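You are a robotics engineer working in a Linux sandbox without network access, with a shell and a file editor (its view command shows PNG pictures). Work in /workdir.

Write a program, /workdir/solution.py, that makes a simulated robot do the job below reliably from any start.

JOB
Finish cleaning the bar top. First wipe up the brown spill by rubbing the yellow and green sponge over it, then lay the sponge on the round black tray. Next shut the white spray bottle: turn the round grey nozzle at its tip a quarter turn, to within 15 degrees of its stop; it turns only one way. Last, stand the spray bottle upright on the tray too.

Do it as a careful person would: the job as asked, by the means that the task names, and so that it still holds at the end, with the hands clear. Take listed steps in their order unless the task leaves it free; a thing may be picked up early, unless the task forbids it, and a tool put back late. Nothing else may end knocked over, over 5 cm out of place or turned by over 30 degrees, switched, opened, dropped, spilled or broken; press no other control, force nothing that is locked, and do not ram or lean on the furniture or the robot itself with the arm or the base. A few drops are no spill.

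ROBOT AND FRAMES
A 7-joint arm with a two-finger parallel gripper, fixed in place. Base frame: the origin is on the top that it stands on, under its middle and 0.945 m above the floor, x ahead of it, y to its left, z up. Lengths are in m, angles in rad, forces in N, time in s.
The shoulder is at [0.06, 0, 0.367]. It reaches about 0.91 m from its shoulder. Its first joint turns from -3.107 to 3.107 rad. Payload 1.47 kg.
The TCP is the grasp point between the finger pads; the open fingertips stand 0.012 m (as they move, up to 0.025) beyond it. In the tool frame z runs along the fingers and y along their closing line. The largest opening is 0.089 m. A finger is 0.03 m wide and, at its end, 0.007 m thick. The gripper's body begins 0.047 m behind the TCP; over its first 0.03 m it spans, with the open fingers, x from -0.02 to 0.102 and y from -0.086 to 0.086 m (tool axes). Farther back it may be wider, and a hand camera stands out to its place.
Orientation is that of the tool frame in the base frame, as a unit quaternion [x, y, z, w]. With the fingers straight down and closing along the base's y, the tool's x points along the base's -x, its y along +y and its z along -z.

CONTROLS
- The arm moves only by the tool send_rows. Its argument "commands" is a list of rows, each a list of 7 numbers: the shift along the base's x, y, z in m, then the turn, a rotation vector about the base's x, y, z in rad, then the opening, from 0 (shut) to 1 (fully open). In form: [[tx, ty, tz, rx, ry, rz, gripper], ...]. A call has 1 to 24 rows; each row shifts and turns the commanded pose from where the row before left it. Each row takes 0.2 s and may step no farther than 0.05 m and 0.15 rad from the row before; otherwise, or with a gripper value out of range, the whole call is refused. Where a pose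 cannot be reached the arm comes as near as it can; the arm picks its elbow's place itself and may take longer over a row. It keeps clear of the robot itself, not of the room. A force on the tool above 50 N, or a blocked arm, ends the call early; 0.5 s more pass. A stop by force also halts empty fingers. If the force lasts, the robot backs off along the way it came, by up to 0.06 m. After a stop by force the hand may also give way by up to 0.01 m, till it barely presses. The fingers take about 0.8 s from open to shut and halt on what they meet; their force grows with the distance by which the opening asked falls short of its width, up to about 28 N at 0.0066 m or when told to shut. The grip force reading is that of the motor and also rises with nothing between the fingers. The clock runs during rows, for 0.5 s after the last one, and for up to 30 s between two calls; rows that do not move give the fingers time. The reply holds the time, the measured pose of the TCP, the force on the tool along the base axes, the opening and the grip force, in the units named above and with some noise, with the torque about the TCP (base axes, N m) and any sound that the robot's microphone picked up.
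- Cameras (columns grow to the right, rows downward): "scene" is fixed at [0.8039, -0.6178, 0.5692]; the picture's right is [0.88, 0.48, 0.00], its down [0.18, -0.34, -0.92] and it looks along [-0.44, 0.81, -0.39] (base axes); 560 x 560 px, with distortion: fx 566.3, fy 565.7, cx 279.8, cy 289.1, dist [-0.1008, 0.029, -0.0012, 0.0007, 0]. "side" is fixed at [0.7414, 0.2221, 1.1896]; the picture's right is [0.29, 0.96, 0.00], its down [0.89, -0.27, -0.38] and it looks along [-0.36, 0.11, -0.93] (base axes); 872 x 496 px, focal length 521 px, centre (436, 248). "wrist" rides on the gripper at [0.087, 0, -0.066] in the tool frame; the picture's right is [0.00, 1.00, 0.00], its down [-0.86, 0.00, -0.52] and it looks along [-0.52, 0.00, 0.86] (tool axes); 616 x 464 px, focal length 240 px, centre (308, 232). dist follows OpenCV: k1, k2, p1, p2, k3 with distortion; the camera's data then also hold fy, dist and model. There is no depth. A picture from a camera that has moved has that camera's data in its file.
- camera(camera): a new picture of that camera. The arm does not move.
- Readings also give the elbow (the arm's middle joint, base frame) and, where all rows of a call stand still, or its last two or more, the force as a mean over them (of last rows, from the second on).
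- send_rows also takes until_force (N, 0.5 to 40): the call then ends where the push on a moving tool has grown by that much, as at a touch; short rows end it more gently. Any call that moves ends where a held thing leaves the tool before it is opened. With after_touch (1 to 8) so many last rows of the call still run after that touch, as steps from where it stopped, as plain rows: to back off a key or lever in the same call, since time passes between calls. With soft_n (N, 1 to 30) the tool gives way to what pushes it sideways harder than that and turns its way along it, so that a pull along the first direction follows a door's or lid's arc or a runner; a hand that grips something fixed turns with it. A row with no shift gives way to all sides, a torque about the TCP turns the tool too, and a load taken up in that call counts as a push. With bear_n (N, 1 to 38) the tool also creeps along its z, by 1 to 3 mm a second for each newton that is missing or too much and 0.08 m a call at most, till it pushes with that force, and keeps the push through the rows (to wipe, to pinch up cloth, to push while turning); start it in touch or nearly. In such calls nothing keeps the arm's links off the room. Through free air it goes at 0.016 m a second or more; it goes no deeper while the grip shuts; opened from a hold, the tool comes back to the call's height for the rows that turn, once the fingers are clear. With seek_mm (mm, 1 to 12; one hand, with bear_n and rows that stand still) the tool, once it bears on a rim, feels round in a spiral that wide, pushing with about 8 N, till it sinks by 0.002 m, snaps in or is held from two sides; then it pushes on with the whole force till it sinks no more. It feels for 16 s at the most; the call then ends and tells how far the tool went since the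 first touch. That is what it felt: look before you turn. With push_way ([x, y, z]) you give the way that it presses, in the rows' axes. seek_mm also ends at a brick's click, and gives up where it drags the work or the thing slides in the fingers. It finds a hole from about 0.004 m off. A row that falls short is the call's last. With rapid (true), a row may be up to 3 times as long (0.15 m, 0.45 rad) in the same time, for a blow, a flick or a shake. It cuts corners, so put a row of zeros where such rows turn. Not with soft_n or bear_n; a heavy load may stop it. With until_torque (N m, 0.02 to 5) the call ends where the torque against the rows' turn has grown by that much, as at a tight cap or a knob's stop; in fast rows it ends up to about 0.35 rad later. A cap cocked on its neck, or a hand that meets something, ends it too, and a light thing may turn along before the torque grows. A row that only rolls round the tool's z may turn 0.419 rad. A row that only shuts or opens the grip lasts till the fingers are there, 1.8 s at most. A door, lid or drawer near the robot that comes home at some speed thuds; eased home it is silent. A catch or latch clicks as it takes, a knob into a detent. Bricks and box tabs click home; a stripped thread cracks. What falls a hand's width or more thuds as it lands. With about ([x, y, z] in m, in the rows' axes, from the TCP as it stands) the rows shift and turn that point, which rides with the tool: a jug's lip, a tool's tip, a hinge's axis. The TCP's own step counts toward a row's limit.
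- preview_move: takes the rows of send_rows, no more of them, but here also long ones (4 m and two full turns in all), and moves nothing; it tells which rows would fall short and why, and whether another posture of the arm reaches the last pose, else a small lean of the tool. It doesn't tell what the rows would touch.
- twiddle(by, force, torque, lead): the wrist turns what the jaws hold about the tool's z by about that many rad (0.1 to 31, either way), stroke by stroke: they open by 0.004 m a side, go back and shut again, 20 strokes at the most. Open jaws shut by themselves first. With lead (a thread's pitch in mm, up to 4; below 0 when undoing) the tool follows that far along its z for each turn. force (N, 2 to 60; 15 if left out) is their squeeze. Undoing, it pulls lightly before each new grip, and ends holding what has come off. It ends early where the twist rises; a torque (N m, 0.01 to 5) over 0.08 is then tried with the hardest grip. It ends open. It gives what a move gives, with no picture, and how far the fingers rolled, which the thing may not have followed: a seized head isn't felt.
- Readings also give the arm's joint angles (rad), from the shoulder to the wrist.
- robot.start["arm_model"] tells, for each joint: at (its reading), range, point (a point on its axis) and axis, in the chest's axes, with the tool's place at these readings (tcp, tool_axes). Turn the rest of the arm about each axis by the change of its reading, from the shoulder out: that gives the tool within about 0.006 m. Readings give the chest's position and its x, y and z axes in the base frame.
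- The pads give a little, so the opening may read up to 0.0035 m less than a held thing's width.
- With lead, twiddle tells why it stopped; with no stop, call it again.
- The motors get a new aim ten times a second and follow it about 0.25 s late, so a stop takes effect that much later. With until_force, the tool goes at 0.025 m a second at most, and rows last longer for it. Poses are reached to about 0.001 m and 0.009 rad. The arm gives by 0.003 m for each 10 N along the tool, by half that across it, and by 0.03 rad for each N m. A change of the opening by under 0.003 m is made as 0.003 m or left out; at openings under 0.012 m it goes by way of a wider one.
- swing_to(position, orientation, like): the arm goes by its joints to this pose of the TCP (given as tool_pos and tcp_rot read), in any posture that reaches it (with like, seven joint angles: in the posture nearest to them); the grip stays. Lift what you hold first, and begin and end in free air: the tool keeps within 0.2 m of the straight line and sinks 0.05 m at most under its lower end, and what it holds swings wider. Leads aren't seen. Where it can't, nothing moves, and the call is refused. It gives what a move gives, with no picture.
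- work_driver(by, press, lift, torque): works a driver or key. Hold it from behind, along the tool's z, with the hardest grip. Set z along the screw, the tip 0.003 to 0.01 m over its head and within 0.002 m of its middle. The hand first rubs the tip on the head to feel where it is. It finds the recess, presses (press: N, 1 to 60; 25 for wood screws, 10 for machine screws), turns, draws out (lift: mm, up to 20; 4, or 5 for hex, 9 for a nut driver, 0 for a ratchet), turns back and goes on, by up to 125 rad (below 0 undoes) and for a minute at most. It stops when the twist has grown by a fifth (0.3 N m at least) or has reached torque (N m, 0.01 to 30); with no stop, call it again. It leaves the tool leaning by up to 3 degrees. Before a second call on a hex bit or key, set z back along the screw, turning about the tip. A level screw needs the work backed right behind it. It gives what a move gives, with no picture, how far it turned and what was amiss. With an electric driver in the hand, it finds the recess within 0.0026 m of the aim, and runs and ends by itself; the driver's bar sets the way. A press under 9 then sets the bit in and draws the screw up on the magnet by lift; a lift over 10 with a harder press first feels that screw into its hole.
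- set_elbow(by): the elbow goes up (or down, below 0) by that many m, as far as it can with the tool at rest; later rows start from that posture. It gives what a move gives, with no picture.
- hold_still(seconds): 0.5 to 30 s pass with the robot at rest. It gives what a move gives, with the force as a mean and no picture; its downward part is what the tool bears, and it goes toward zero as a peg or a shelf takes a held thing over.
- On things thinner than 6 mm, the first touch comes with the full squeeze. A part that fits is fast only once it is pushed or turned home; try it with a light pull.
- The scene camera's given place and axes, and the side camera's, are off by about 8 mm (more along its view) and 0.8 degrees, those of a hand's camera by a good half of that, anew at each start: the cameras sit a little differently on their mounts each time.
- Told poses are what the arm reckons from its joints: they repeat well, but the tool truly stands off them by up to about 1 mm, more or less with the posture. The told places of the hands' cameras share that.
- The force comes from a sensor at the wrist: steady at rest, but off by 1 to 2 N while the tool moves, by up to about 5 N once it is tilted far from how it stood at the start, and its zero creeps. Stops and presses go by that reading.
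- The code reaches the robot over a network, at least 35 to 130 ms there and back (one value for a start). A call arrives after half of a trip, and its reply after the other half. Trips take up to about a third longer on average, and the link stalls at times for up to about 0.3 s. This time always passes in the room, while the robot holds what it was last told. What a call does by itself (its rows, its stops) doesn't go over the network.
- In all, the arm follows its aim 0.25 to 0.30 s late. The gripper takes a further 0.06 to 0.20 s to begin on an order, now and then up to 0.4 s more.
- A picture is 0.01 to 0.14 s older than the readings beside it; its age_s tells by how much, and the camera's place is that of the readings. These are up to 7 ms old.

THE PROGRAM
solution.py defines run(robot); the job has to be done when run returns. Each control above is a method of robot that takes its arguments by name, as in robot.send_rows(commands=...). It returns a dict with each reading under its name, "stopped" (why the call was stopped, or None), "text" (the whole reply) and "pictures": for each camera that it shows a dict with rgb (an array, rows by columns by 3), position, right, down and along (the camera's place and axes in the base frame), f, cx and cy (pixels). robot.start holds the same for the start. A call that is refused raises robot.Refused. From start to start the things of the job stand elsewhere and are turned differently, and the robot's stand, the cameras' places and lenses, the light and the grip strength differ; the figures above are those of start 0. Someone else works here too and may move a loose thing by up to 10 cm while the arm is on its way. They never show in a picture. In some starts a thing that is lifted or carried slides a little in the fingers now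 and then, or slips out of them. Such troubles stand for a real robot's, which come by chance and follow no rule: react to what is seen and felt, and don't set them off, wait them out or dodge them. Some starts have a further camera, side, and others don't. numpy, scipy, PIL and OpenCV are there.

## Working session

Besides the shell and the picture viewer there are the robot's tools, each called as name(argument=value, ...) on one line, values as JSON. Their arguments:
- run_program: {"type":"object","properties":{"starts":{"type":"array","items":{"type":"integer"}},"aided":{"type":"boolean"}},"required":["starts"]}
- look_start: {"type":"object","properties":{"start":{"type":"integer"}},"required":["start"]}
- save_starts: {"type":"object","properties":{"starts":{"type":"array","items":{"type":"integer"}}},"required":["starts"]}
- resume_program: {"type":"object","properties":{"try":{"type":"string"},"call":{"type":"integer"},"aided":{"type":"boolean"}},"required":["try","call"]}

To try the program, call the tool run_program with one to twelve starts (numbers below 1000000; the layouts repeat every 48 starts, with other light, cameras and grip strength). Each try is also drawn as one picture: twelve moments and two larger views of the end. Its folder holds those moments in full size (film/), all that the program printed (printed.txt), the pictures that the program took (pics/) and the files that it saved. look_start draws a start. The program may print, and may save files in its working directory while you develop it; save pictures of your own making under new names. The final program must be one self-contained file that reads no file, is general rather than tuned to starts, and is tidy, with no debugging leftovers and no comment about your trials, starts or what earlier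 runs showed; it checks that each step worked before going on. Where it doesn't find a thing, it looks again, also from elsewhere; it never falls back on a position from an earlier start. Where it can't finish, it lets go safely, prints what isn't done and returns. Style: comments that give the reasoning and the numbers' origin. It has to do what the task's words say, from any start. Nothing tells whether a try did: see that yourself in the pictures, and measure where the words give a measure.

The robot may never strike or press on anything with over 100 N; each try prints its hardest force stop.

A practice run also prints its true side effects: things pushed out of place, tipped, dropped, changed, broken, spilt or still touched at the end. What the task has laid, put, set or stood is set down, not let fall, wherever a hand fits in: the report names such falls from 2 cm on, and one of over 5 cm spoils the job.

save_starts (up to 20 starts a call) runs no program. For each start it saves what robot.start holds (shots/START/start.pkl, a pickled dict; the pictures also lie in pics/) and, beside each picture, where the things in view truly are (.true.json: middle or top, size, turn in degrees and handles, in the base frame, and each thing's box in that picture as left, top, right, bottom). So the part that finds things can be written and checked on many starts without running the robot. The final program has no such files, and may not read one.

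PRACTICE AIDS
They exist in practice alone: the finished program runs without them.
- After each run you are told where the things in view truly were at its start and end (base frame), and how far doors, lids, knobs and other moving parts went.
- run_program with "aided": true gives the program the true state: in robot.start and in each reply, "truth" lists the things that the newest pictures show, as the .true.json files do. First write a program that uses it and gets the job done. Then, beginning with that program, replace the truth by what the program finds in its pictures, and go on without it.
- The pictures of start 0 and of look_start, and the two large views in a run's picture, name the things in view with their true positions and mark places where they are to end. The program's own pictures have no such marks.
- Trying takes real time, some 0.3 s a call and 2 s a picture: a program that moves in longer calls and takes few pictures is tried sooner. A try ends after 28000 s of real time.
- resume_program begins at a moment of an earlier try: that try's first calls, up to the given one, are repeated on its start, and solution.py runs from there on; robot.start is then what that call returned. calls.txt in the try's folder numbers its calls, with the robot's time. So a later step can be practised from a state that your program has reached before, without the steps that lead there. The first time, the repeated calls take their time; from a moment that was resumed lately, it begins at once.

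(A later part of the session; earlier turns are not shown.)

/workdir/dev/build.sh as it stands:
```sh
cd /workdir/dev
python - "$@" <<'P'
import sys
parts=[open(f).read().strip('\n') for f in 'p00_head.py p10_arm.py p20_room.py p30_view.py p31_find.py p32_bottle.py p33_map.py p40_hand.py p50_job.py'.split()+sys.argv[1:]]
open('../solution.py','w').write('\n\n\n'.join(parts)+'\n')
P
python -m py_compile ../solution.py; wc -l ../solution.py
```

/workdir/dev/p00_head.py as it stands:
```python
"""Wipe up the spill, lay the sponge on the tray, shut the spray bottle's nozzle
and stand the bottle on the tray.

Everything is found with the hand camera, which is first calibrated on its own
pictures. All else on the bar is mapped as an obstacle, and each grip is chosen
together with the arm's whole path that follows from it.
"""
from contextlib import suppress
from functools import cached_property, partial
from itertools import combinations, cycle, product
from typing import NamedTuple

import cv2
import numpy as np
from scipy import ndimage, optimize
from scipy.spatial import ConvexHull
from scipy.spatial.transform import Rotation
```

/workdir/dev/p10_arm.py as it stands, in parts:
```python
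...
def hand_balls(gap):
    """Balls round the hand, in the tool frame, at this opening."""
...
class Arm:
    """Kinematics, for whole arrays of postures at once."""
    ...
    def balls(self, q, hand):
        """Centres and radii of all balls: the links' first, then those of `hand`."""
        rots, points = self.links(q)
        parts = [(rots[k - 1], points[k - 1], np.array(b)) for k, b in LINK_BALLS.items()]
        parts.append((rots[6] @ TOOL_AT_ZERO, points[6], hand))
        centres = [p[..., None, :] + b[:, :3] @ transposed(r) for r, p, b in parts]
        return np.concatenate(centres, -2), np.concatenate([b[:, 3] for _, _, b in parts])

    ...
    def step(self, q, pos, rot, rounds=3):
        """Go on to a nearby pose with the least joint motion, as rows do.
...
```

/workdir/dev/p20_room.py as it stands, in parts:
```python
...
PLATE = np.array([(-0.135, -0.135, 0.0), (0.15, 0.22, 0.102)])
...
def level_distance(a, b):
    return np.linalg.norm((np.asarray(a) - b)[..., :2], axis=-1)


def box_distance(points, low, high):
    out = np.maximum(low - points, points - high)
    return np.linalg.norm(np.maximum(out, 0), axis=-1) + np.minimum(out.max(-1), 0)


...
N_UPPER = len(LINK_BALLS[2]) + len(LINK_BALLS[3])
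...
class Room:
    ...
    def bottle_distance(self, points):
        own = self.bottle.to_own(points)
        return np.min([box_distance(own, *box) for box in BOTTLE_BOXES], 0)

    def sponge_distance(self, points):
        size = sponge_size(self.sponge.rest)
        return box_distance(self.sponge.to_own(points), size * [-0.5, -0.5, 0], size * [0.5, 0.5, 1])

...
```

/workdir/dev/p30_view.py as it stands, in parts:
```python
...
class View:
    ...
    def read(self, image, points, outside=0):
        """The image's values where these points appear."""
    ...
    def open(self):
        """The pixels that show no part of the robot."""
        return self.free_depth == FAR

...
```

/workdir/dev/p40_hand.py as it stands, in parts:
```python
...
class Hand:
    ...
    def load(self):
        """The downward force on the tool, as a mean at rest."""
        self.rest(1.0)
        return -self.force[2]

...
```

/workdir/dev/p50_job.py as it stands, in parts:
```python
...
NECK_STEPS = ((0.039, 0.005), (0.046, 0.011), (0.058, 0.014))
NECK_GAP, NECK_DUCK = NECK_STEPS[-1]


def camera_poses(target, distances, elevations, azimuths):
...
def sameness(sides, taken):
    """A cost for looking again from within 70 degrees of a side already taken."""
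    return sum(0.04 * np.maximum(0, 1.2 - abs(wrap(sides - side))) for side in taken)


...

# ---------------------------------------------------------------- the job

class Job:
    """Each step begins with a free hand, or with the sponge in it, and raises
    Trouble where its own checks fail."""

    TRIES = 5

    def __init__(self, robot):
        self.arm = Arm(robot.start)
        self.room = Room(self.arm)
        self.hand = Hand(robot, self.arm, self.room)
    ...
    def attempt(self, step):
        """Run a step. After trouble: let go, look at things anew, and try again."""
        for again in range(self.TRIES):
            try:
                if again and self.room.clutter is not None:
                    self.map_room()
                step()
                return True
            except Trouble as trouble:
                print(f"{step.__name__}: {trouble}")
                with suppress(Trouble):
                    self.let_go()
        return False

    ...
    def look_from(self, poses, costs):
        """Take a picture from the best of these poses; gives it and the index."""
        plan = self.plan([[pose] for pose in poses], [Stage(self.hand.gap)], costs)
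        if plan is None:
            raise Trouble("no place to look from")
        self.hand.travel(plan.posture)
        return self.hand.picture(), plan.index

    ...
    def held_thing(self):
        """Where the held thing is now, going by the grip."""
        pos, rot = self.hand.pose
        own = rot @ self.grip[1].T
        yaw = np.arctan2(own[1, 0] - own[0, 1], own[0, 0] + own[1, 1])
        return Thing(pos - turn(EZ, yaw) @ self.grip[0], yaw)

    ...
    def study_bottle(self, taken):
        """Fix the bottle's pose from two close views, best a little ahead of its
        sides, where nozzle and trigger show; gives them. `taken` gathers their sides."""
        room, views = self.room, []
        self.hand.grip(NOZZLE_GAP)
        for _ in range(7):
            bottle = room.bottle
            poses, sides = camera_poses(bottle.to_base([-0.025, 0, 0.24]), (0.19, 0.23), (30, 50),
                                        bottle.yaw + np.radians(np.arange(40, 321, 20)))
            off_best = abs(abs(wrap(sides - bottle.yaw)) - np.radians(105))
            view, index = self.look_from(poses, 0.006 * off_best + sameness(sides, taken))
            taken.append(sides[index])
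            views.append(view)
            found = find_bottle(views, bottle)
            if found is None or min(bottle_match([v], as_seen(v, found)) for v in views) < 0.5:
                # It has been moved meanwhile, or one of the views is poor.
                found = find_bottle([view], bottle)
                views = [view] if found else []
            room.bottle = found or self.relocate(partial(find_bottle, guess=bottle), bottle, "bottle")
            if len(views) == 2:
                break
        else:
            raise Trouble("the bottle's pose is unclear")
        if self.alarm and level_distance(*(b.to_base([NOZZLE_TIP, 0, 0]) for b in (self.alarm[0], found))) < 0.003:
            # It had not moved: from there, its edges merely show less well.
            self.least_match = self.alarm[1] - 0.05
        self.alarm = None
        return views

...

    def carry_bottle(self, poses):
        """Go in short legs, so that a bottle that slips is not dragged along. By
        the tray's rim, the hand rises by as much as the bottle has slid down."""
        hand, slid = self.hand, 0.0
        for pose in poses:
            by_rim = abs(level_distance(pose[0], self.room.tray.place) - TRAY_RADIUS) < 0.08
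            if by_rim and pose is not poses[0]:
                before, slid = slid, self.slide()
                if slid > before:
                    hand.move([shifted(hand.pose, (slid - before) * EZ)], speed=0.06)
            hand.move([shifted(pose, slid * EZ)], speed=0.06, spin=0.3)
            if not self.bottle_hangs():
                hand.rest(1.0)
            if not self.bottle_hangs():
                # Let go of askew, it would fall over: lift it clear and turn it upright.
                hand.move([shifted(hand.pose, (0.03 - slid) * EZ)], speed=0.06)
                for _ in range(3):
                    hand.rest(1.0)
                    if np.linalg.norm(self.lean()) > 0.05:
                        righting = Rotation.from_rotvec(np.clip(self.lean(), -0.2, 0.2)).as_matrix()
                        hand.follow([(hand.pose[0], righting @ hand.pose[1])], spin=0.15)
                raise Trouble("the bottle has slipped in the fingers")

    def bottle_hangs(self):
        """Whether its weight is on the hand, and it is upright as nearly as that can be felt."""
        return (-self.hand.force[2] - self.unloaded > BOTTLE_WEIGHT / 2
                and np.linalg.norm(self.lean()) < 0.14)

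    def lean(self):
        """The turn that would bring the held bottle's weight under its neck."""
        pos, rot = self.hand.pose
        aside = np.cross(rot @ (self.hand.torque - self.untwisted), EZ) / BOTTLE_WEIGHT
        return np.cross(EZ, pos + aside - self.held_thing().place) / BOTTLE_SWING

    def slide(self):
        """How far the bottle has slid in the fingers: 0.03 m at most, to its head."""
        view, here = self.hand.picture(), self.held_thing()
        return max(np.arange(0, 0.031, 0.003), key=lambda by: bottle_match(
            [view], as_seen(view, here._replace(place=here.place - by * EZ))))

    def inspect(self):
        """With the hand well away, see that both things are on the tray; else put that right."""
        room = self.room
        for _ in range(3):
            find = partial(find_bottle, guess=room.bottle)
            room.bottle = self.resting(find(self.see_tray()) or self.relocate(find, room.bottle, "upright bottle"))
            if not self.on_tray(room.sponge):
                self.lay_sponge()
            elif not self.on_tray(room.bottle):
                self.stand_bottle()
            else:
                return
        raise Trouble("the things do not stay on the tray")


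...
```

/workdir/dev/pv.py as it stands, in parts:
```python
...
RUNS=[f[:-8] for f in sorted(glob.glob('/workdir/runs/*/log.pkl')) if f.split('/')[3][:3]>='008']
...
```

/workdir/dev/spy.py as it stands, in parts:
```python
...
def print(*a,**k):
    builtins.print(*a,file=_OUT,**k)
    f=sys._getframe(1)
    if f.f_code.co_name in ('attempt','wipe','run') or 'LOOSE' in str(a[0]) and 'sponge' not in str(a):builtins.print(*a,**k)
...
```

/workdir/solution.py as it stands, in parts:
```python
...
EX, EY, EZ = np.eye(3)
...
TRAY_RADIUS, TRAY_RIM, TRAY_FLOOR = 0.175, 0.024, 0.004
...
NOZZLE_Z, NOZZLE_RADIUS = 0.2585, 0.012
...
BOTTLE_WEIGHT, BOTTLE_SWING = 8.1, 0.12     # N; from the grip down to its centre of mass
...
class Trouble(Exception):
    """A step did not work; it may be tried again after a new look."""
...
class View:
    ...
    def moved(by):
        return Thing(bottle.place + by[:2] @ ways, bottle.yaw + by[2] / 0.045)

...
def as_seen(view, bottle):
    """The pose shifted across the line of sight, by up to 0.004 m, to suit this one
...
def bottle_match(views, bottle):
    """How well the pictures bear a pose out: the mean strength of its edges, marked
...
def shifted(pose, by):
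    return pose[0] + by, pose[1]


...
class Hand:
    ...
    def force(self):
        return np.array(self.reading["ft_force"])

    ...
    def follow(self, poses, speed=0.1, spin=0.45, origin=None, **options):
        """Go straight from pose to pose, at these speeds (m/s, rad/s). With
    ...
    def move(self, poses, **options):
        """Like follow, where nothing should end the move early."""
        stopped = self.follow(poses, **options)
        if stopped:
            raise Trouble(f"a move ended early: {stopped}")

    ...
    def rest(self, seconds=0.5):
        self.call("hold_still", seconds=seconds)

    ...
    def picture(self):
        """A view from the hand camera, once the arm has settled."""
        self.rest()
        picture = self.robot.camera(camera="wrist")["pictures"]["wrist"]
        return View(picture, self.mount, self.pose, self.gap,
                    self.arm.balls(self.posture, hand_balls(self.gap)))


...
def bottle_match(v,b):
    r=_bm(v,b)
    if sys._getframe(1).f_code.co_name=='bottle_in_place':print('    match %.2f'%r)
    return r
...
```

```bash
cd /workdir; cat > dev/c63.py <<'E'
from pv import *
import re
Z=[]
for d in RUNS:
    if d.split('/')[-1][:3]<'015':continue
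    D=pickle.load(open(d+'/log.pkl','rb'));A=Arm(D['start'])
    e=[e for e in D['log'] if 'study_bottle' in e['who']]
    if not e:continue
    L=open(d+'/spy.txt').read();fb=re.findall(r'find_bottle \(array\((\[.*?\])\)',L);bp=np.array(eval(fb[0]))
    out=[]
    for x in e[:2]:
        c,r=A.balls(np.array(x['q']),hand_balls(x['gap']));c,r=c[N_UPPER:],r[N_UPPER:]
        low=c[:,2]-r<.275
        out.append(round(float((level_distance(c,bp)-r)[low].min(initial=1)),2))
    Z.append(out)
print(Z)
E
cd dev; OMP_NUM_THREADS=1 python c63.py; cd ..; grep -h "swing_to.*stopped" runs/022*/spy.txt | cut -c1-220; grep -B3 -A2 "has met" runs/022_start10{02,17}/spy.txt | cut -c1-230
```

```text
[[1.0, 1.0], [0.09, 1.0], [1.0, 0.1], [1.0, 1.0], [1.0, 1.0], [1.0, 1.0], [1.0, 1.0], [1.0, 1.0], [0.09, 1.0], [1.0, 1.0], [0.1, 1.0], [0.09, 1.0], [1.0, 0.14], [1.0, 1.0], [1.0, 1.0], [1.0, 1.0], [1.0, 1.0], [1.0, 1.0], [0.09, 1.0], [1.0, 1.0], [1.0, 1.0], [0.09, 0.15], [0.09, 1.0], [1.0, 1.0], [1.0, 1.0], [1.0, 1.0], [1.0, 1.0], [0.09, 0.08], [1.0, 1.0], [1.0, 1.0], [1.0, 1.0], [1.0, 1.0], [1.0, 1.0], [0.09, 1.0], [1.0, 1.0], [1.0, 1.0], [1.0, 1.0], [1.0, 1.0], [1.0, 1.0], [0.09, 1.0], [1.0, 1.0]]
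146 stand_bottle<attempt swing_to t 237.1 [0.292, 0.3808, 0.2727] F [2.0, 0.3, 4.7] M [-0.22, 0.1, 0.05] gap 0.0577 0.1 dq 0.118 the force on the tool passed its limit at 60 N (the readings are from  ['stops so far: 1, t
102 turn_nozzle<<genexpr><shut_nozzle swing_to t 176.7 [0.562, -0.5752, 0.2784] F [0.2, 1.8, -0.2] M [-0.15, 0.0, -0.03] gap 0.0508 0.1 dq 0.095 the force on the tool passed its limit at 72 N (the readings are from  ['st
runs/022_start1002/spy.txt-146 stand_bottle<attempt swing_to t 237.1 [0.292, 0.3808, 0.2727] F [2.0, 0.3, 4.7] M [-0.22, 0.1, 0.05] gap 0.0577 0.1 dq 0.118 the force on the tool passed its limit at 60 N (the readings are from  ['s
runs/022_start1002/spy.txt-    like [-1.533 -1.165  2.829  1.143 -0.416  2.158  2.556] got [-1.45  -0.972  2.621  1.258 -0.419  2.073  2.155]
runs/022_start1002/spy.txt-147 stand_bottle<attempt swing_to t 239.6 [0.3616, 0.3298, 0.3869] F [0.2, -0.1, -0.8] M [-0.09, -0.03, -0.01] gap 0.0577 0.0 dq 0.016  ['stops so far: 1, the hardest at 60 N']
runs/022_start1002/spy.txt:stand_bottle: the hand has met something on its way
runs/022_start1002/spy.txt-    plan look_from 192 (94, 0.055, array([-1.469, -0.357,  2.111,  1.467,  0.23 ,  1.819,  1.808])) 0.5s
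runs/022_start1002/spy.txt-148 look_from<overview<map_room swing_to t 241.6 [0.3609, 0.3396, 0.4215] F [0.1, 0.0, -0.8] M [-0.03, 0.05, -0.01] gap 0.0577 0.0 dq 0.007  ['stops so far: 1, the hardest at 60 N']
--
runs/022_start1017/spy.txt-102 turn_nozzle<<genexpr><shut_nozzle swing_to t 176.7 [0.562, -0.5752, 0.2784] F [0.2, 1.8, -0.2] M [-0.15, 0.0, -0.03] gap 0.0508 0.1 dq 0.095 the force on the tool passed its limit at 72 N (the readin
runs/022_start1017/spy.txt-      TRUTH LOOSE spray bottle [0.592, -0.575, 0.141] -> [0.597, -0.544, 0.135] 0
runs/022_start1017/spy.txt-103 turn_nozzle<<genexpr><shut_nozzle swing_to t 178.1 [0.615, -0.4861, 0.3651] F [-0.3, 0.8, -0.1] M [-0.09, -0.06, 0.03] gap 0.0508 0.0 dq 0.006  ['stops so far: 1, the hardest at 72 N']
runs/022_start1017/spy.txt:shut_nozzle: the hand has met something on its way
runs/022_start1017/spy.txt-    plan look_from 192 (14, 0.055, array([ 0.272,  1.216, -1.614,  1.209,  0.845,  1.295,  2.431])) 0.1s
runs/022_start1017/spy.txt-104 look_from<overview<map_room swing_to t 179.4 [0.613, -0.4005, 0.3761] F [-0.2, 0.7, -0.2] M [-0.1, -0.03, 0.01] gap 0.0508 0.1 dq 0.010  ['stops so far: 1, the hardest at 72 N']
```

```bash
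cd /workdir/dev; python - <<'E'
s=open('p50_job.py').read()
def rep(a,b):
    global s
    assert s.count(a)==1,a
    s=s.replace(a,b)
old=s[s.index('    def carry_bottle(self, poses):'):s.index('    def inspect(self):')]
rep(old,'''    def carry_bottle(self, poses):
        """Go in short legs, so that a bottle that slips is not dragged along. By
        the tray's rim, the hand rises by as much as the bottle has slid down."""
        hand, slid = self.hand, 0.0
        for leg, pose in enumerate(poses):
            if leg and abs(level_distance(pose[0], self.room.tray.place) - TRAY_RADIUS) < 0.08:
                before, slid = slid, self.slide()
                if slid > before:
                    hand.move([shifted(hand.pose, (slid - before) * EZ)], speed=0.06)
            hand.move([shifted(pose, slid * EZ)], speed=0.06, spin=0.3)
            if not self.bottle_hangs():
                hand.rest(1.0)           # for a steadier reading
                if not self.bottle_hangs():
                    hand.move([shifted(hand.pose, (MOST_SLIDE - slid) * EZ)], speed=0.06)
                    self.right_bottle()
                    raise Trouble("the bottle has slipped in the fingers")

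    def slide(self):
        """How far the held bottle has slid down, going by the outline of its head."""
        view, here = self.hand.picture(), self.held_thing()
        return max(np.linspace(0, MOST_SLIDE, 11), key=lambda by: bottle_match(
            [view], as_seen(view, here._replace(place=here.place - by * EZ))))

    def lean(self):
        """The turn that would bring the held bottle's weight under its neck."""
        pos, rot = self.hand.pose
        aside = np.cross(rot @ (self.hand.torque - self.untwisted), EZ) / BOTTLE_WEIGHT
        return np.cross(EZ, pos + aside - self.held_thing().place) / BOTTLE_SWING

    def bottle_hangs(self):
        """Whether its weight is on the hand, and it is upright as nearly as can be felt:
        to 0.06 rad about the fingers' length and 0.1 rad about their closing line."""
        return (-self.hand.force[2] - self.unloaded > BOTTLE_WEIGHT / 2
                and all(abs(self.lean() @ self.hand.pose[1]) < (0.13, 0.2, 0.13)))

    def right_bottle(self):
        """Turn the hand till the bottle hangs upright: set down askew, it would fall over."""
        hand = self.hand
        for _ in range(3):
            hand.rest(1.0)
            if np.linalg.norm(self.lean()) < 0.05:
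                break
            righting = Rotation.from_rotvec(np.clip(self.lean(), -0.2, 0.2)).as_matrix()
            hand.follow([(hand.pose[0], righting @ hand.pose[1])], spin=0.15)

''')
rep('''NECK_GAP, NECK_DUCK = NECK_STEPS[-1]
''','''NECK_GAP, NECK_DUCK = NECK_STEPS[-1]
MOST_SLIDE = 0.03                # of the bottle in the fingers, till its head is on them
''')
rep('''            view, index = self.look_from(poses, 0.006 * off_best + sameness(sides, taken))
''','''            # Kept above it, the hand cannot run into a bottle that has been moved.
            low = np.array([pos[2] < NOZZLE_Z + 0.045 for pos, _ in poses])
            view, index = self.look_from(poses, 0.006 * off_best + 0.01 * low + sameness(sides, taken))
''')
open('p50_job.py','w').write(s)
E
sh build.sh; python -m pyflakes ../solution.py 2>&1 | head; awk 'length>118{print FILENAME": "FNR": "length}' ../solution.py; sed -n 1,122p p30_view.py; cat p31_find.py p33_map.py
```

```text
2070 ../solution.py
python3.13: No module named pyflakes
../solution.py: 1086: 120
# ---------------------------------------------------------------- pictures

BODY_EDGE = np.array([0.022, 0, -0.047])     # the gripper's body fills the picture below this
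FAR = 3.0
BURNT = 249                                  # from here on, allowing for grain, a channel is clipped
COLUMN_BALLS = [(z * EZ, COLUMN_RADIUS) for z in np.arange(0.12, 0.41, 0.04)]


def ramp(values, zero, one):
    return np.clip((values - zero) / (one - zero), 0, 1)


def box_corners(low, high):
    return np.array(list(product(*zip(low, high))), float)


def tamed(misses, scale):
    """Residuals whose squares grow only logarithmically, so that outliers count little."""
    return np.sign(misses) * scale * np.sqrt(np.log1p((misses / scale) ** 2))


class Mount:
    """How the hand camera really sits: a shift and a turn, in its own axes, from
    its told pose. They are a few millimetres and half a degree, too much for the
    0.014 m long nozzle, so they are measured from the survey's pictures."""

    SPREAD = np.array([0.005] * 3 + [0.008] * 3)

    def __init__(self):
        self.error = np.zeros(6)
        self.bar_colour = np.full(3, 215.0)

    @staticmethod
    def correct(origin, axes, error):
        return origin + axes @ error[:3], axes @ Rotation.from_rotvec(error[3:]).as_matrix()

    def calibrate(self, views):
        """Make the rays to matching spots of any two pictures meet. Most spots
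        are wood grain, whose rays must also meet on the bar top, at z = 0."""
        pairs = []
        self.balance(views)
        for i, j in combinations(range(len(views)), 2):
            (rays_i, looks_i), (rays_j, looks_j) = views[i].spots, views[j].spots
            if min(len(rays_i), len(rays_j)) > 1:
                pairs += [(i, j, *rays_i[m.queryIdx], *rays_j[m.trainIdx])
                          for m, second in cv2.BFMatcher().knnMatch(looks_i, looks_j, k=2)
                          if m.distance < 0.75 * second.distance]
        if len(pairs) < 60:
            return False
        pairs = np.array(pairs)
        i, j = pairs[:, :2].astype(int).T
        told = [np.array([view.told[k] for view in views]) for k in (0, 1)]

        def misses(error):
            """By how many pixels each pair's rays miss each other, and the bar top."""
            origin, axes = self.correct(*told, error)
            a, b, base = apply(axes[i], pairs[:, 2:5]), apply(axes[j], pairs[:, 5:]), origin[j] - origin[i]
            normal = np.cross(a, b)
            sine = np.linalg.norm(normal, axis=1) + 1e-9
            far_a, far_b = ((np.cross(base, v) * normal).sum(1) / sine ** 2 for v in (b, a))
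            far = np.hypot(far_a, far_b) + 0.1
            height = (origin[i, 2] + far_a * a[:, 2] + origin[j, 2] + far_b * b[:, 2]) / 2
            return views[0].f / far * np.array([(base * normal).sum(1) / sine, height * sine])

        # From afar a shift looks much like a turn; the near fingertips tell them apart,
        # provided that they are found side by side, about where they are told to be.
        self.error = np.zeros(6)
        fingers = self.finger_misses(views)
        off = fingers(self.error)
        weight = 5 * (abs(off).max() < 30 and abs(off[0] - off[2]) < 6)
        for gate in (8, 3, 1.2):                 # pairs that miss by more pixels are left out
            good = abs(misses(self.error)) < gate
            good[1] &= good[0]
            self.error = optimize.least_squares(
                lambda e: np.concatenate([tamed(misses(e)[good], gate / 5),
                                          0.3 * e / self.SPREAD, weight * fingers(e)]),
                self.error, x_scale=self.SPREAD).x
        return good[0].sum() > 60 and (abs(self.error) < 5 * self.SPREAD).all()

    def balance(self, views):
        """The pale bar top, which is the brightest fifth of the pictures, is the
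        yardstick for all colours, whatever the light. Where it is burnt out, its
        hue is taken from the brightest pixels that are not."""
        def brightest(pixels):
            return np.median(pixels[pixels.sum(1) >= np.percentile(pixels.sum(1), 80)], 0)

        pixels = np.concatenate([view.rgb[view.open][::7] for view in views]).astype(float)
        hue = brightest(pixels[pixels.max(1) < BURNT])
        self.bar_colour = hue * (brightest(pixels) / hue).max()

    def finger_misses(self, views):
        """A function of the error: by how many pixels the model's fingertips miss
        the top and the inner corner of their outlines. In the brightest of all
        pictures, pixel by pixel, only the black fingers stay dark."""
        fine = 4
        bright = np.max([view.rgb for view in views], 0).mean(-1, dtype=np.float32)
        bright = cv2.resize(cv2.GaussianBlur(bright, (0, 0), 0.7), None, fx=fine, fy=fine)
        half, tip = views[0].gap / 2, fingertip(views[0].gap)
        marks, seen = [], []
        for side in (-1, 1):
            marks += [(0.0133, side * (half + 0.004), tip), (-0.0133, side * (half + 0.001), tip)]
            pos, rot = views[0].tool
            u, v = np.round(fine * views[0].project(pos + rot @ [0, side * half, tip - 0.008])).astype(int)
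            window = bright[v - 55 * fine:v + 40 * fine, u - 45 * fine:u + 45 * fine]
            dark, light = np.percentile(window, 10), np.median(window[:10 * fine])
            blobs, _ = ndimage.label(window <= dark + 0.3 * (light - dark))
            finger = blobs == 1 + np.bincount(blobs.ravel())[1:].argmax()
            top = (finger.sum(1) > 6 * fine).argmax()
            inner = np.nonzero(finger.sum(0) > 2 * fine)[0][::side][:1].sum()
            seen += [(v + top + 0.5) / fine - 55.5, (u + inner + 0.5) / fine - 45.5]
        seen = (np.array(seen) - views[0].centre[[1, 0, 1, 0]]) / views[0].f
        told = np.mean([(view.tool[0] + np.array(marks) @ view.tool[1].T - view.told[0]) @ view.told[1]
                        for view in views], 0)

        def misses(error):
            origin, axes = self.correct(np.zeros(3), np.eye(3), error)
            own = (told - origin) @ axes
            return views[0].f * (own[range(4), [1, 0, 1, 0]] / own[:, 2] - seen)

        return misses


# ---------------------------------------------------------------- finding things

def level_grid(height, step, middle=(0.45, 0), half=(0.7, 1.0)):
    """Points on a level plane; by default over all that is in reach."""
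    x, y = (m + np.arange(-h, h + step / 2, step) for m, h in zip(middle[:2], half))
    return np.stack(np.broadcast_arrays(x[:, None], y, height), -1)


def votes(views, colour, points):
    """For each point: the sum of this colour over the views, and how many see it."""
    seen = [view.shows(points).astype(np.float32) for view in views]
    return (sum(view.read(getattr(view, colour), points) * s for view, s in zip(views, seen)), sum(seen))


def find_tray(views, near=None):
    """The place where a black disc of the tray's size fits best, with none round it."""
    step = 0.004
    grid = level_grid(TRAY_RIM, step) if near is None else level_grid(TRAY_RIM, step, near.place, (0.36, 0.36))
    black, seen = votes(views, "black", grid)
    radius = level_distance(level_grid(0, step, (0, 0), (0.2, 0.2)), 0)
    inside, round_it = ramp(radius, TRAY_RADIUS + step / 2, TRAY_RADIUS - step / 2), radius < 0.2
    share = np.minimum(seen, 1) * (2 * black / np.maximum(seen, 1e-6) - 1)
    score = cv2.filter2D(share, -1, (2 * inside - 1) * round_it, borderType=cv2.BORDER_CONSTANT)
    if near is not None:
        # Where too little of the rim shows, the tray is taken to have stayed.
        score -= 1500 * level_distance(grid, near.place)
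    place = grid.reshape(-1, 3)[score.argmax()] * [1, 1, 0]
    distance = level_distance(grid, place)
    within, ring = distance < TRAY_RADIUS, abs(distance - TRAY_RADIUS - 0.015) < 0.008
    if (np.minimum(seen, 1)[within].mean() > (0.6 if near is None else 0.15)
            and black[within].sum() > 0.6 * seen[within].sum() and black[ring].sum() <= 0.4 * seen[ring].sum()):
        return Thing(place)
    return None


def find_spill(views):
    """Points all over the spill: the smoothest brown patch with pale bar top round
    it. The cork coaster has its colour and size, but is more speckled than wood."""
    step = 0.003
    grid = level_grid(0, step)
    brown, seen = votes(views, "brown", grid)
    patches, _ = ndimage.label(ndimage.binary_opening(brown > np.maximum(0.4 * seen, 1.3), iterations=2))
    grains = [abs(cv2.GaussianBlur(view.tints[0], (0, 0), 0.7) / cv2.GaussianBlur(view.tints[0], (0, 0), 2) - 1)
              for view in views]
    best, least = None, np.inf
    for k in 1 + np.nonzero(np.bincount(patches.ravel())[1:] * step ** 2 > 0.0025)[0]:
        patch = ndimage.binary_fill_holes(patches == k)
        inner = grid[ndimage.binary_erosion(patch, iterations=4)]
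        ring = grid[abs(ndimage.distance_transform_edt(~patch) * step - 0.025) < 0.008]
        speckles = []
        for view, grain in zip(views, grains):
            pale = ring[view.read((view.tints[0] > 0.8) & view.open, ring) > 0.99]
            if len(inner) and view.read(view.brown * view.open, inner).mean() > 0.85 and len(pale) > len(ring) / 2:
                speckles.append([np.median(view.read(grain, points)) for points in (inner, pale)])
        if len(speckles) > 1:
            own, wood = np.median(speckles, 0)
            # Wood's grain is about 0.005, cork's 0.01 to 0.02; burnt-out wood shows none.
            if own < min(least, 1.3 * max(wood, 0.005)):
                best, least = grid[patch], own
    return best


def spill_remains(views, spill):
    """The points round the former spill that are brown in any view (a lamp's
    glare can hide them in another), and the share of it that the views show."""
    step = 0.002
    grid = level_grid(0, step, spill.mean(0), np.ptp(spill, axis=0) / 2 + 0.03)
    brown, seen = np.zeros(grid.shape[:2], bool), np.zeros(len(spill), bool)
    for view in views:
        clear = view.open & ~ndimage.binary_dilation(view.green + view.yellow > 0.5, iterations=4)
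        brown |= view.read(view.brown * clear, grid) > 0.5
        seen |= view.read(clear, spill) > 0.5
    return grid[ndimage.binary_opening(brown, np.ones((2, 2)))], seen.mean()


def sponge_skin(step=0.003):
    """Points on the sponge about its middle, their normals times area, and which are green."""
    points, normals = [], []
    for axis, side in product(range(3), (-1, 1)):
        counts = np.where(np.arange(3) == axis, 1, np.round(SPONGE / step)).astype(int)
        face = ((np.indices(counts).reshape(3, -1).T + 0.5) / counts - 0.5) * SPONGE
        face[:, axis] = side * SPONGE[axis] / 2
        points.append(face)
        normals.append(0 * face + side * np.eye(3)[axis] * SPONGE.prod() / SPONGE[axis] / len(face))
    points = np.concatenate(points)
    return points, np.concatenate(normals), points[:, 2] > SPONGE[2] / 2 - SCOURER


def find_sponge(views, tray=None, rests=tuple(SPONGE_RESTS)):
    """The pose in which the sponge's model covers the most green and yellow
    pixels and the fewest others."""
    skin, normals, is_green = sponge_skin()
    # Red: what a green point earns; green: what a yellow one earns; blue: seen at all.
    gains = [(np.dstack([v.green, v.yellow]) @ np.float32([[2, 1.2, 0], [1.2, 2, 0]]) + np.float32([-1, -1, 1]))
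             * v.past_fingers[..., None] for v in views]

    def thing(x, rest):
        on_tray = tray is not None and level_distance(x[:2], tray.place[:2]) < TRAY_FLAT
        return Thing(np.array([x[0], x[1], TRAY_FLOOR * on_tray]), x[2], rest)

    def cover(x, rest, used):
        """Pixels matched less pixels missed, pixels seen, and pixels in all."""
        own = SPONGE_RESTS[rest].T
        points = thing(x, rest).to_base(skin @ own + sponge_size(rest)[2] / 2 * EZ)
        facing, sums = normals @ own @ turn(EZ, x[2]).T, np.zeros(3)
        for k in used:
            rays = views[k].pose[0] - points
            area = np.maximum((rays * facing).sum(1), 0) * views[k].f ** 2 / (rays ** 2).sum(1) ** 1.5
            gain = views[k].read(gains[k], points)
            sums += area @ np.where(is_green, gain[:, 0], gain[:, 1]), area @ gain[:, 2], area.sum()
        return sums

    guesses = []
    for view in views:
        blobs, count = ndimage.label(ndimage.binary_opening((view.green + view.yellow > 0.5) & view.past_fingers))
        for k in 1 + np.nonzero(np.bincount(blobs.ravel())[1:] > 100)[0]:
            place = view.onto(np.argwhere(blobs == k).mean(0)[::-1], 0.025)
            size = (blobs == k).sum() * (np.linalg.norm(place - view.pose[0]) / view.f) ** 2
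            if (0.0012 < size < 0.04 and level_distance(place, 0) < 1.2
                    and all(level_distance(place, other) > 0.025 for other in guesses)):
                guesses.append(place)
    trials = []
    for place, rest in product(guesses, rests):
        used = [k for k, view in enumerate(views) if view.read(np.ones(view.shape), place[None])[0]]
        turns = np.arange(0, 2 * np.pi if rest in ("side", "end") else np.pi, np.pi / 8)
        score, yaw = max((cover(np.array([*place[:2], yaw]), rest, used)[0], yaw) for yaw in turns)
        trials.append((score, np.array([*place[:2], yaw]), rest, used))
    best, most = None, 0
    for _, x, rest, used in sorted(trials, key=lambda trial: -trial[0])[:5]:
        x = optimize.minimize(lambda x: -cover(x, rest, used)[0], x, method="Nelder-Mead", options=dict(
            initial_simplex=x + np.vstack([np.zeros(3), np.diag([0.012, 0.012, 0.3])]), xatol=5e-4, fatol=1)).x
        score, seen, whole = cover(x, rest, used)
        if score > max(most, 0.55 * seen) and seen > 0.3 * whole:
            best, most = thing(x, rest), score
    return best


# ---------------------------------------------------------------- mapping the rest

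def bare_margins(view, tray):
    """For each pixel, how many pixels away the nearest one is that does not show
    bare bar top, spill, tray, floor or robot. Clear glass and polished steel take on
    these colours, but give themselves away by their edges."""
    light, a, b = view.tints
    even = cv2.morphologyEx(light, cv2.MORPH_GRADIENT, np.ones((3, 3))) < 0.12 * (light + 0.3)
    below = view.onto(np.stack(np.indices(view.shape)[::-1], -1), TRAY_RIM)
    pale = (light > 0.55) & (abs(a) < 0.17) & (abs(b) < 0.2) | (view.brown > 0.3)
    black_behind = (level_distance(below, tray.place) < TRAY_RADIUS) | ~view.open
    dark = black_behind & (view.black > 0.5) | view.floor
    return ndimage.distance_transform_edt((pale | dark) & even).astype(np.float32)


def near(mask, distance):
    """The cells of the map within this distance of a marked one."""
    return ndimage.distance_transform_edt(~mask) * Room.GRID_STEP <= distance


def group_sizes(mask):
    """For each marked cell, how many hang together with it."""
    groups, _ = ndimage.label(mask, np.ones((3, 3, 3)))
    return np.bincount(groups.ravel())[groups]


def find_rims(views):
    """Middles and radii of the rims of glasses. Of a clear glass little else shows, but
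    its rim is a thin dark line that all views put on the same level circle."""
    step = 0.003
    grid = level_grid(0, step)
    radius = level_distance(level_grid(0, step, (0, 0), (0.06, 0.06)), 0)
    lines = []
    for view in views:
        dark = cv2.morphologyEx(view.edge_layers[..., 0], cv2.MORPH_BLACKHAT, np.ones((5, 5)))
        lines.append(np.dstack([cv2.dilate(ramp(dark, 0.03, 0.12), np.ones((2, 2))) * view.open, view.open]))
    best, size = np.zeros(grid.shape[:2]), np.zeros((*grid.shape[:2], 2))
    for height in np.arange(0.08, 0.3, 0.006):
        total = sum(view.level_picture(line, grid, height) for view, line in zip(views, lines))
        share = total[..., 0] / (total[..., 1] + 1)      # one view alone proves little
        for r in np.arange(0.028, 0.051, step):
            on, beside = ramp(abs(radius - r), step, 0), ramp(abs(abs(radius - r) - 0.008), step, 0)
            score = cv2.filter2D(share, -1, on / on.sum() - beside / beside.sum())
            size[score > best] = height, r
            best = np.maximum(best, score)
    # A rim scores 0.4 to 0.6, lines that meet by chance up to 0.3.
    peaks = (best == ndimage.maximum_filter(best, 9)) & (best > 0.32)
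    return [(place + height * EZ, r) for place, (height, r) in zip(grid[peaks], size[peaks])]


def map_clutter(views, room, spill):
    """A grid of distances to the other things on the bar. A cell is empty if a
    view looks through it at a bare surface. Of the rest, those count that rise
    from a footprint, and those above one that account for what nothing else in
    the pictures does, like the rim of a clear glass."""
    step = Room.GRID_STEP
    cells = Room.GRID_LOW + step * np.stack(np.indices((*Room.GRID_SHAPE[:2], int(TALLEST / step))), -1)
    ground = cells[:, :, 0] + 0.006 * EZ
    margins = [bare_margins(view, room.tray) for view in views]
    floor, seen = votes(views, "floor", ground)
    bare = sum((view.read(margin, ground) > 1.5) & view.shows(ground) for view, margin in zip(views, margins))
    known = ((room.bottle_distance(ground + 0.05 * EZ) < 0.015) | (box_distance(ground, *PLATE) < 0.015)
             | (room.sponge_distance(ground) < 0.025) | (level_distance(ground, room.tray.place) < TRAY_RADIUS + 0.018))
    known[tuple(np.round((spill - Room.GRID_LOW)[:, :2] / step).astype(int).T)] = True
    footprint = ndimage.gaussian_filter(np.where(known, 0, 1 - bare / np.maximum(seen, 1)), 1) > 0.5

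    def emptied(view, margin, points):
        half_cell = 0.7 * step * view.f / np.linalg.norm(points - view.pose[0], axis=-1)
        return (view.read(margin, points) > half_cell) & view.shows(points)

    against = np.repeat(2 * known[..., None], cells.shape[2], -1)
    for view, margin in zip(views, margins):
        left = against <= 1
        against[left] += emptied(view, margin, cells[left])
    solid, layer, footed = np.zeros(against.shape, bool), footprint, near(footprint, 0.03)
    for k in range(1, solid.shape[2]):
        # Things widen upwards by one in three at most.
        layer = solid[..., k] = (layer if k % 3 else near(layer, step)) & footed & (against[..., k] == 0)
    solid[solid] = room.bottle_distance(cells[solid]) > 0.02

    # The bar's own edge looks like a footprint, but has no glass above it.
    inland = ~near(ndimage.binary_opening(floor > 0.7 * seen + 0.1, iterations=3), 0.07)
    loose = (against <= 1) & ~solid & inland[..., None]
    loose[loose] = room.bottle_distance(cells[loose]) > 0.03
    looks, support = 0, -2 * against[loose]
    for view, margin in zip(views, margins):
        drawn = np.zeros(view.shape, bool)
        pixels = np.round(view.project(cells[solid | known[..., None] & (cells[..., 2] < 0.035)])).astype(int)
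        drawn[tuple(pixels[((pixels >= 0) & (pixels < view.shape[::-1])).all(1)].T[::-1])] = True
        unexplained = view.open & (ndimage.distance_transform_edt(~drawn) > 4)
        support += (view.read(unexplained, cells[loose]) > 0.5) & ~emptied(view, margin, cells[loose])
        looks += view.shows(cells[loose])
    loose[loose] = support >= np.where(footed[np.nonzero(loose)[:2]], np.clip(looks - 1, 2, 3), 4)
    # Rays that cross by chance leave a few cells; high up, near the camera, some dozens.
    loose &= group_sizes(loose) >= 8
    solid |= loose & ((group_sizes(loose | solid) >= 40) | (cells[..., 2] < 0.2))

    height = (solid * cells[..., 2]).max(-1, keepdims=True)
    for middle, radius in find_rims(views):
        if room.bottle_distance(middle) > 0.02:
            within = level_distance(ground, middle) < radius + 0.005      # the bowl may bulge
            height[within] = np.maximum(height[within], middle[2])
    # Pale tops come out up to 0.02 m too low. What is lower than the sponge is left out.
    filled = (step * np.arange(Room.GRID_SHAPE[2]) <= height + 0.021) & (height > 0.035)
    return step * ndimage.distance_transform_edt(~filled).astype(np.float32)
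```

```bash
cd /workdir/dev; python - <<'E'
s=open('p33_map.py').read()
a='''    known = ((room.bottle_distance(ground + 0.05 * EZ) < 0.015) | (box_distance(ground, *PLATE) < 0.015)
             | (room.sponge_distance(ground) < 0.025) | (level_distance(ground, room.tray.place) < TRAY_RADIUS + 0.018))
'''
b='''    known = ((room.bottle_distance(ground + 0.05 * EZ) < 0.015) | (room.sponge_distance(ground) < 0.025)
             | (level_distance(ground, room.tray.place) < TRAY_RADIUS + 0.018) | (box_distance(ground, *PLATE) < 0.015))
'''
b='''    known = ((room.bottle_distance(ground + 0.05 * EZ) < 0.015) | (room.sponge_distance(ground) < 0.025)
             | (level_distance(ground, room.tray.place) < TRAY_RADIUS + 0.018)
             | (box_distance(ground, *PLATE) < 0.015))
'''
assert a in s
open('p33_map.py','w').write(s.replace(a,b))
s=open('p50_job.py').read()
a='''            except Trouble as trouble:
                print(f"{step.__name__}: {trouble}")
                with suppress(Trouble):
'''
b='''            except SETBACKS as trouble:
                print(f"{step.__name__}: {trouble}")
                with suppress(*SETBACKS):
'''
assert a in s
s=s.replace(a,b)
a='''class Job:
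'''
b='''# A picture with nothing usable in it can leave the arithmetic with empty arrays.
SETBACKS = (Trouble, ValueError, IndexError, cv2.error)


class Job:
'''
assert s.count(a)==1
s=s.replace(a,b).replace("# ---------------------------------------------------------------- the job\n\n# A pic","# ---------------------------------------------------------------- the job\n\n# A pic")
open('p50_job.py','w').write(s)
E
sh build.sh spy.py; cat brief.py
```

```text
2154 ../solution.py
# compact digest of a spy log: perception failures, matches, plan clearances, early stops, force changes
import sys,re,ast
import numpy as np
for d in sys.argv[1:]:
    out=[];F0=None;prev=None
    for l in open(f'/workdir/runs/{d}/spy.txt'):
        l=l.rstrip();w=l.split()
        if not w: continue
        if w[0].startswith('find_'):
            if w[1]=='None':out.append(w[0][5:]+':NONE@'+str(prev))
        elif w[0]=='match':out.append('m'+w[1])
        elif w[0]=='nozzle_scores':out.append('noz'+w[1][1:]+w[2][:-1])
        elif w[0]=='spill_remains':out.append('left%s seen%.2f'%(w[1][1:],float(re.findall(r'\d+\.?\d*',w[2].replace('float64',''))[0])))
        elif w[0]=='plan':
            if w[1] not in('look_from','look_past_sponge'):out.append(w[1][:6]+':'+(w[4].strip(',') if len(w)>4 and w[3]!='None' else 'None'))
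            elif w[3]=='None':out.append(w[1]+':None')
        elif w[0].isdigit():
            prev=w[0]
            m=re.search(r'F (\[.*?\]) M (\[.*?\]) gap (\S+) (\S+)(.*)',l)
            if not m: continue
            F=np.array(ast.literal_eval(m[1]));who=w[1].split('<')[0];rest=m[5].strip()
            if w[2]=='swing_to':
                if float(rest.split()[1])>.022 or len(rest)>9:out.append(f'[{w[0]} swing {rest[:90]}]')
                F0=F;continue
            if who in('stand_bottle','leave_neck','turn_nozzle') and w[2]=='send_rows' and F0 is not None:
                dF=F-F0
                if np.linalg.norm(dF[:2])>1.0 or (who!='stand_bottle' and abs(dF[2])>1.2):out.append(f'[{w[0]} {who[:5]} dF {np.round(dF,1).tolist()} g{m[3]}]')
            if rest and 'as much as was' not in rest:out.append(f'[{w[0]} {who} {rest[:110]}]')
            elif rest and who not in('lower','wipe','press_and_draw'):out.append(f'[{w[0]} {who} {rest[:40]}]')
        elif w[0]=='END':out.append('peak'+w[-1])
        elif w[0] not in('TRUTH','LIMITS','like') and 'The spill is' not in l:out.append('\n!! '+l[:160]+'\n')
    print('==',d,' '.join(out))
```

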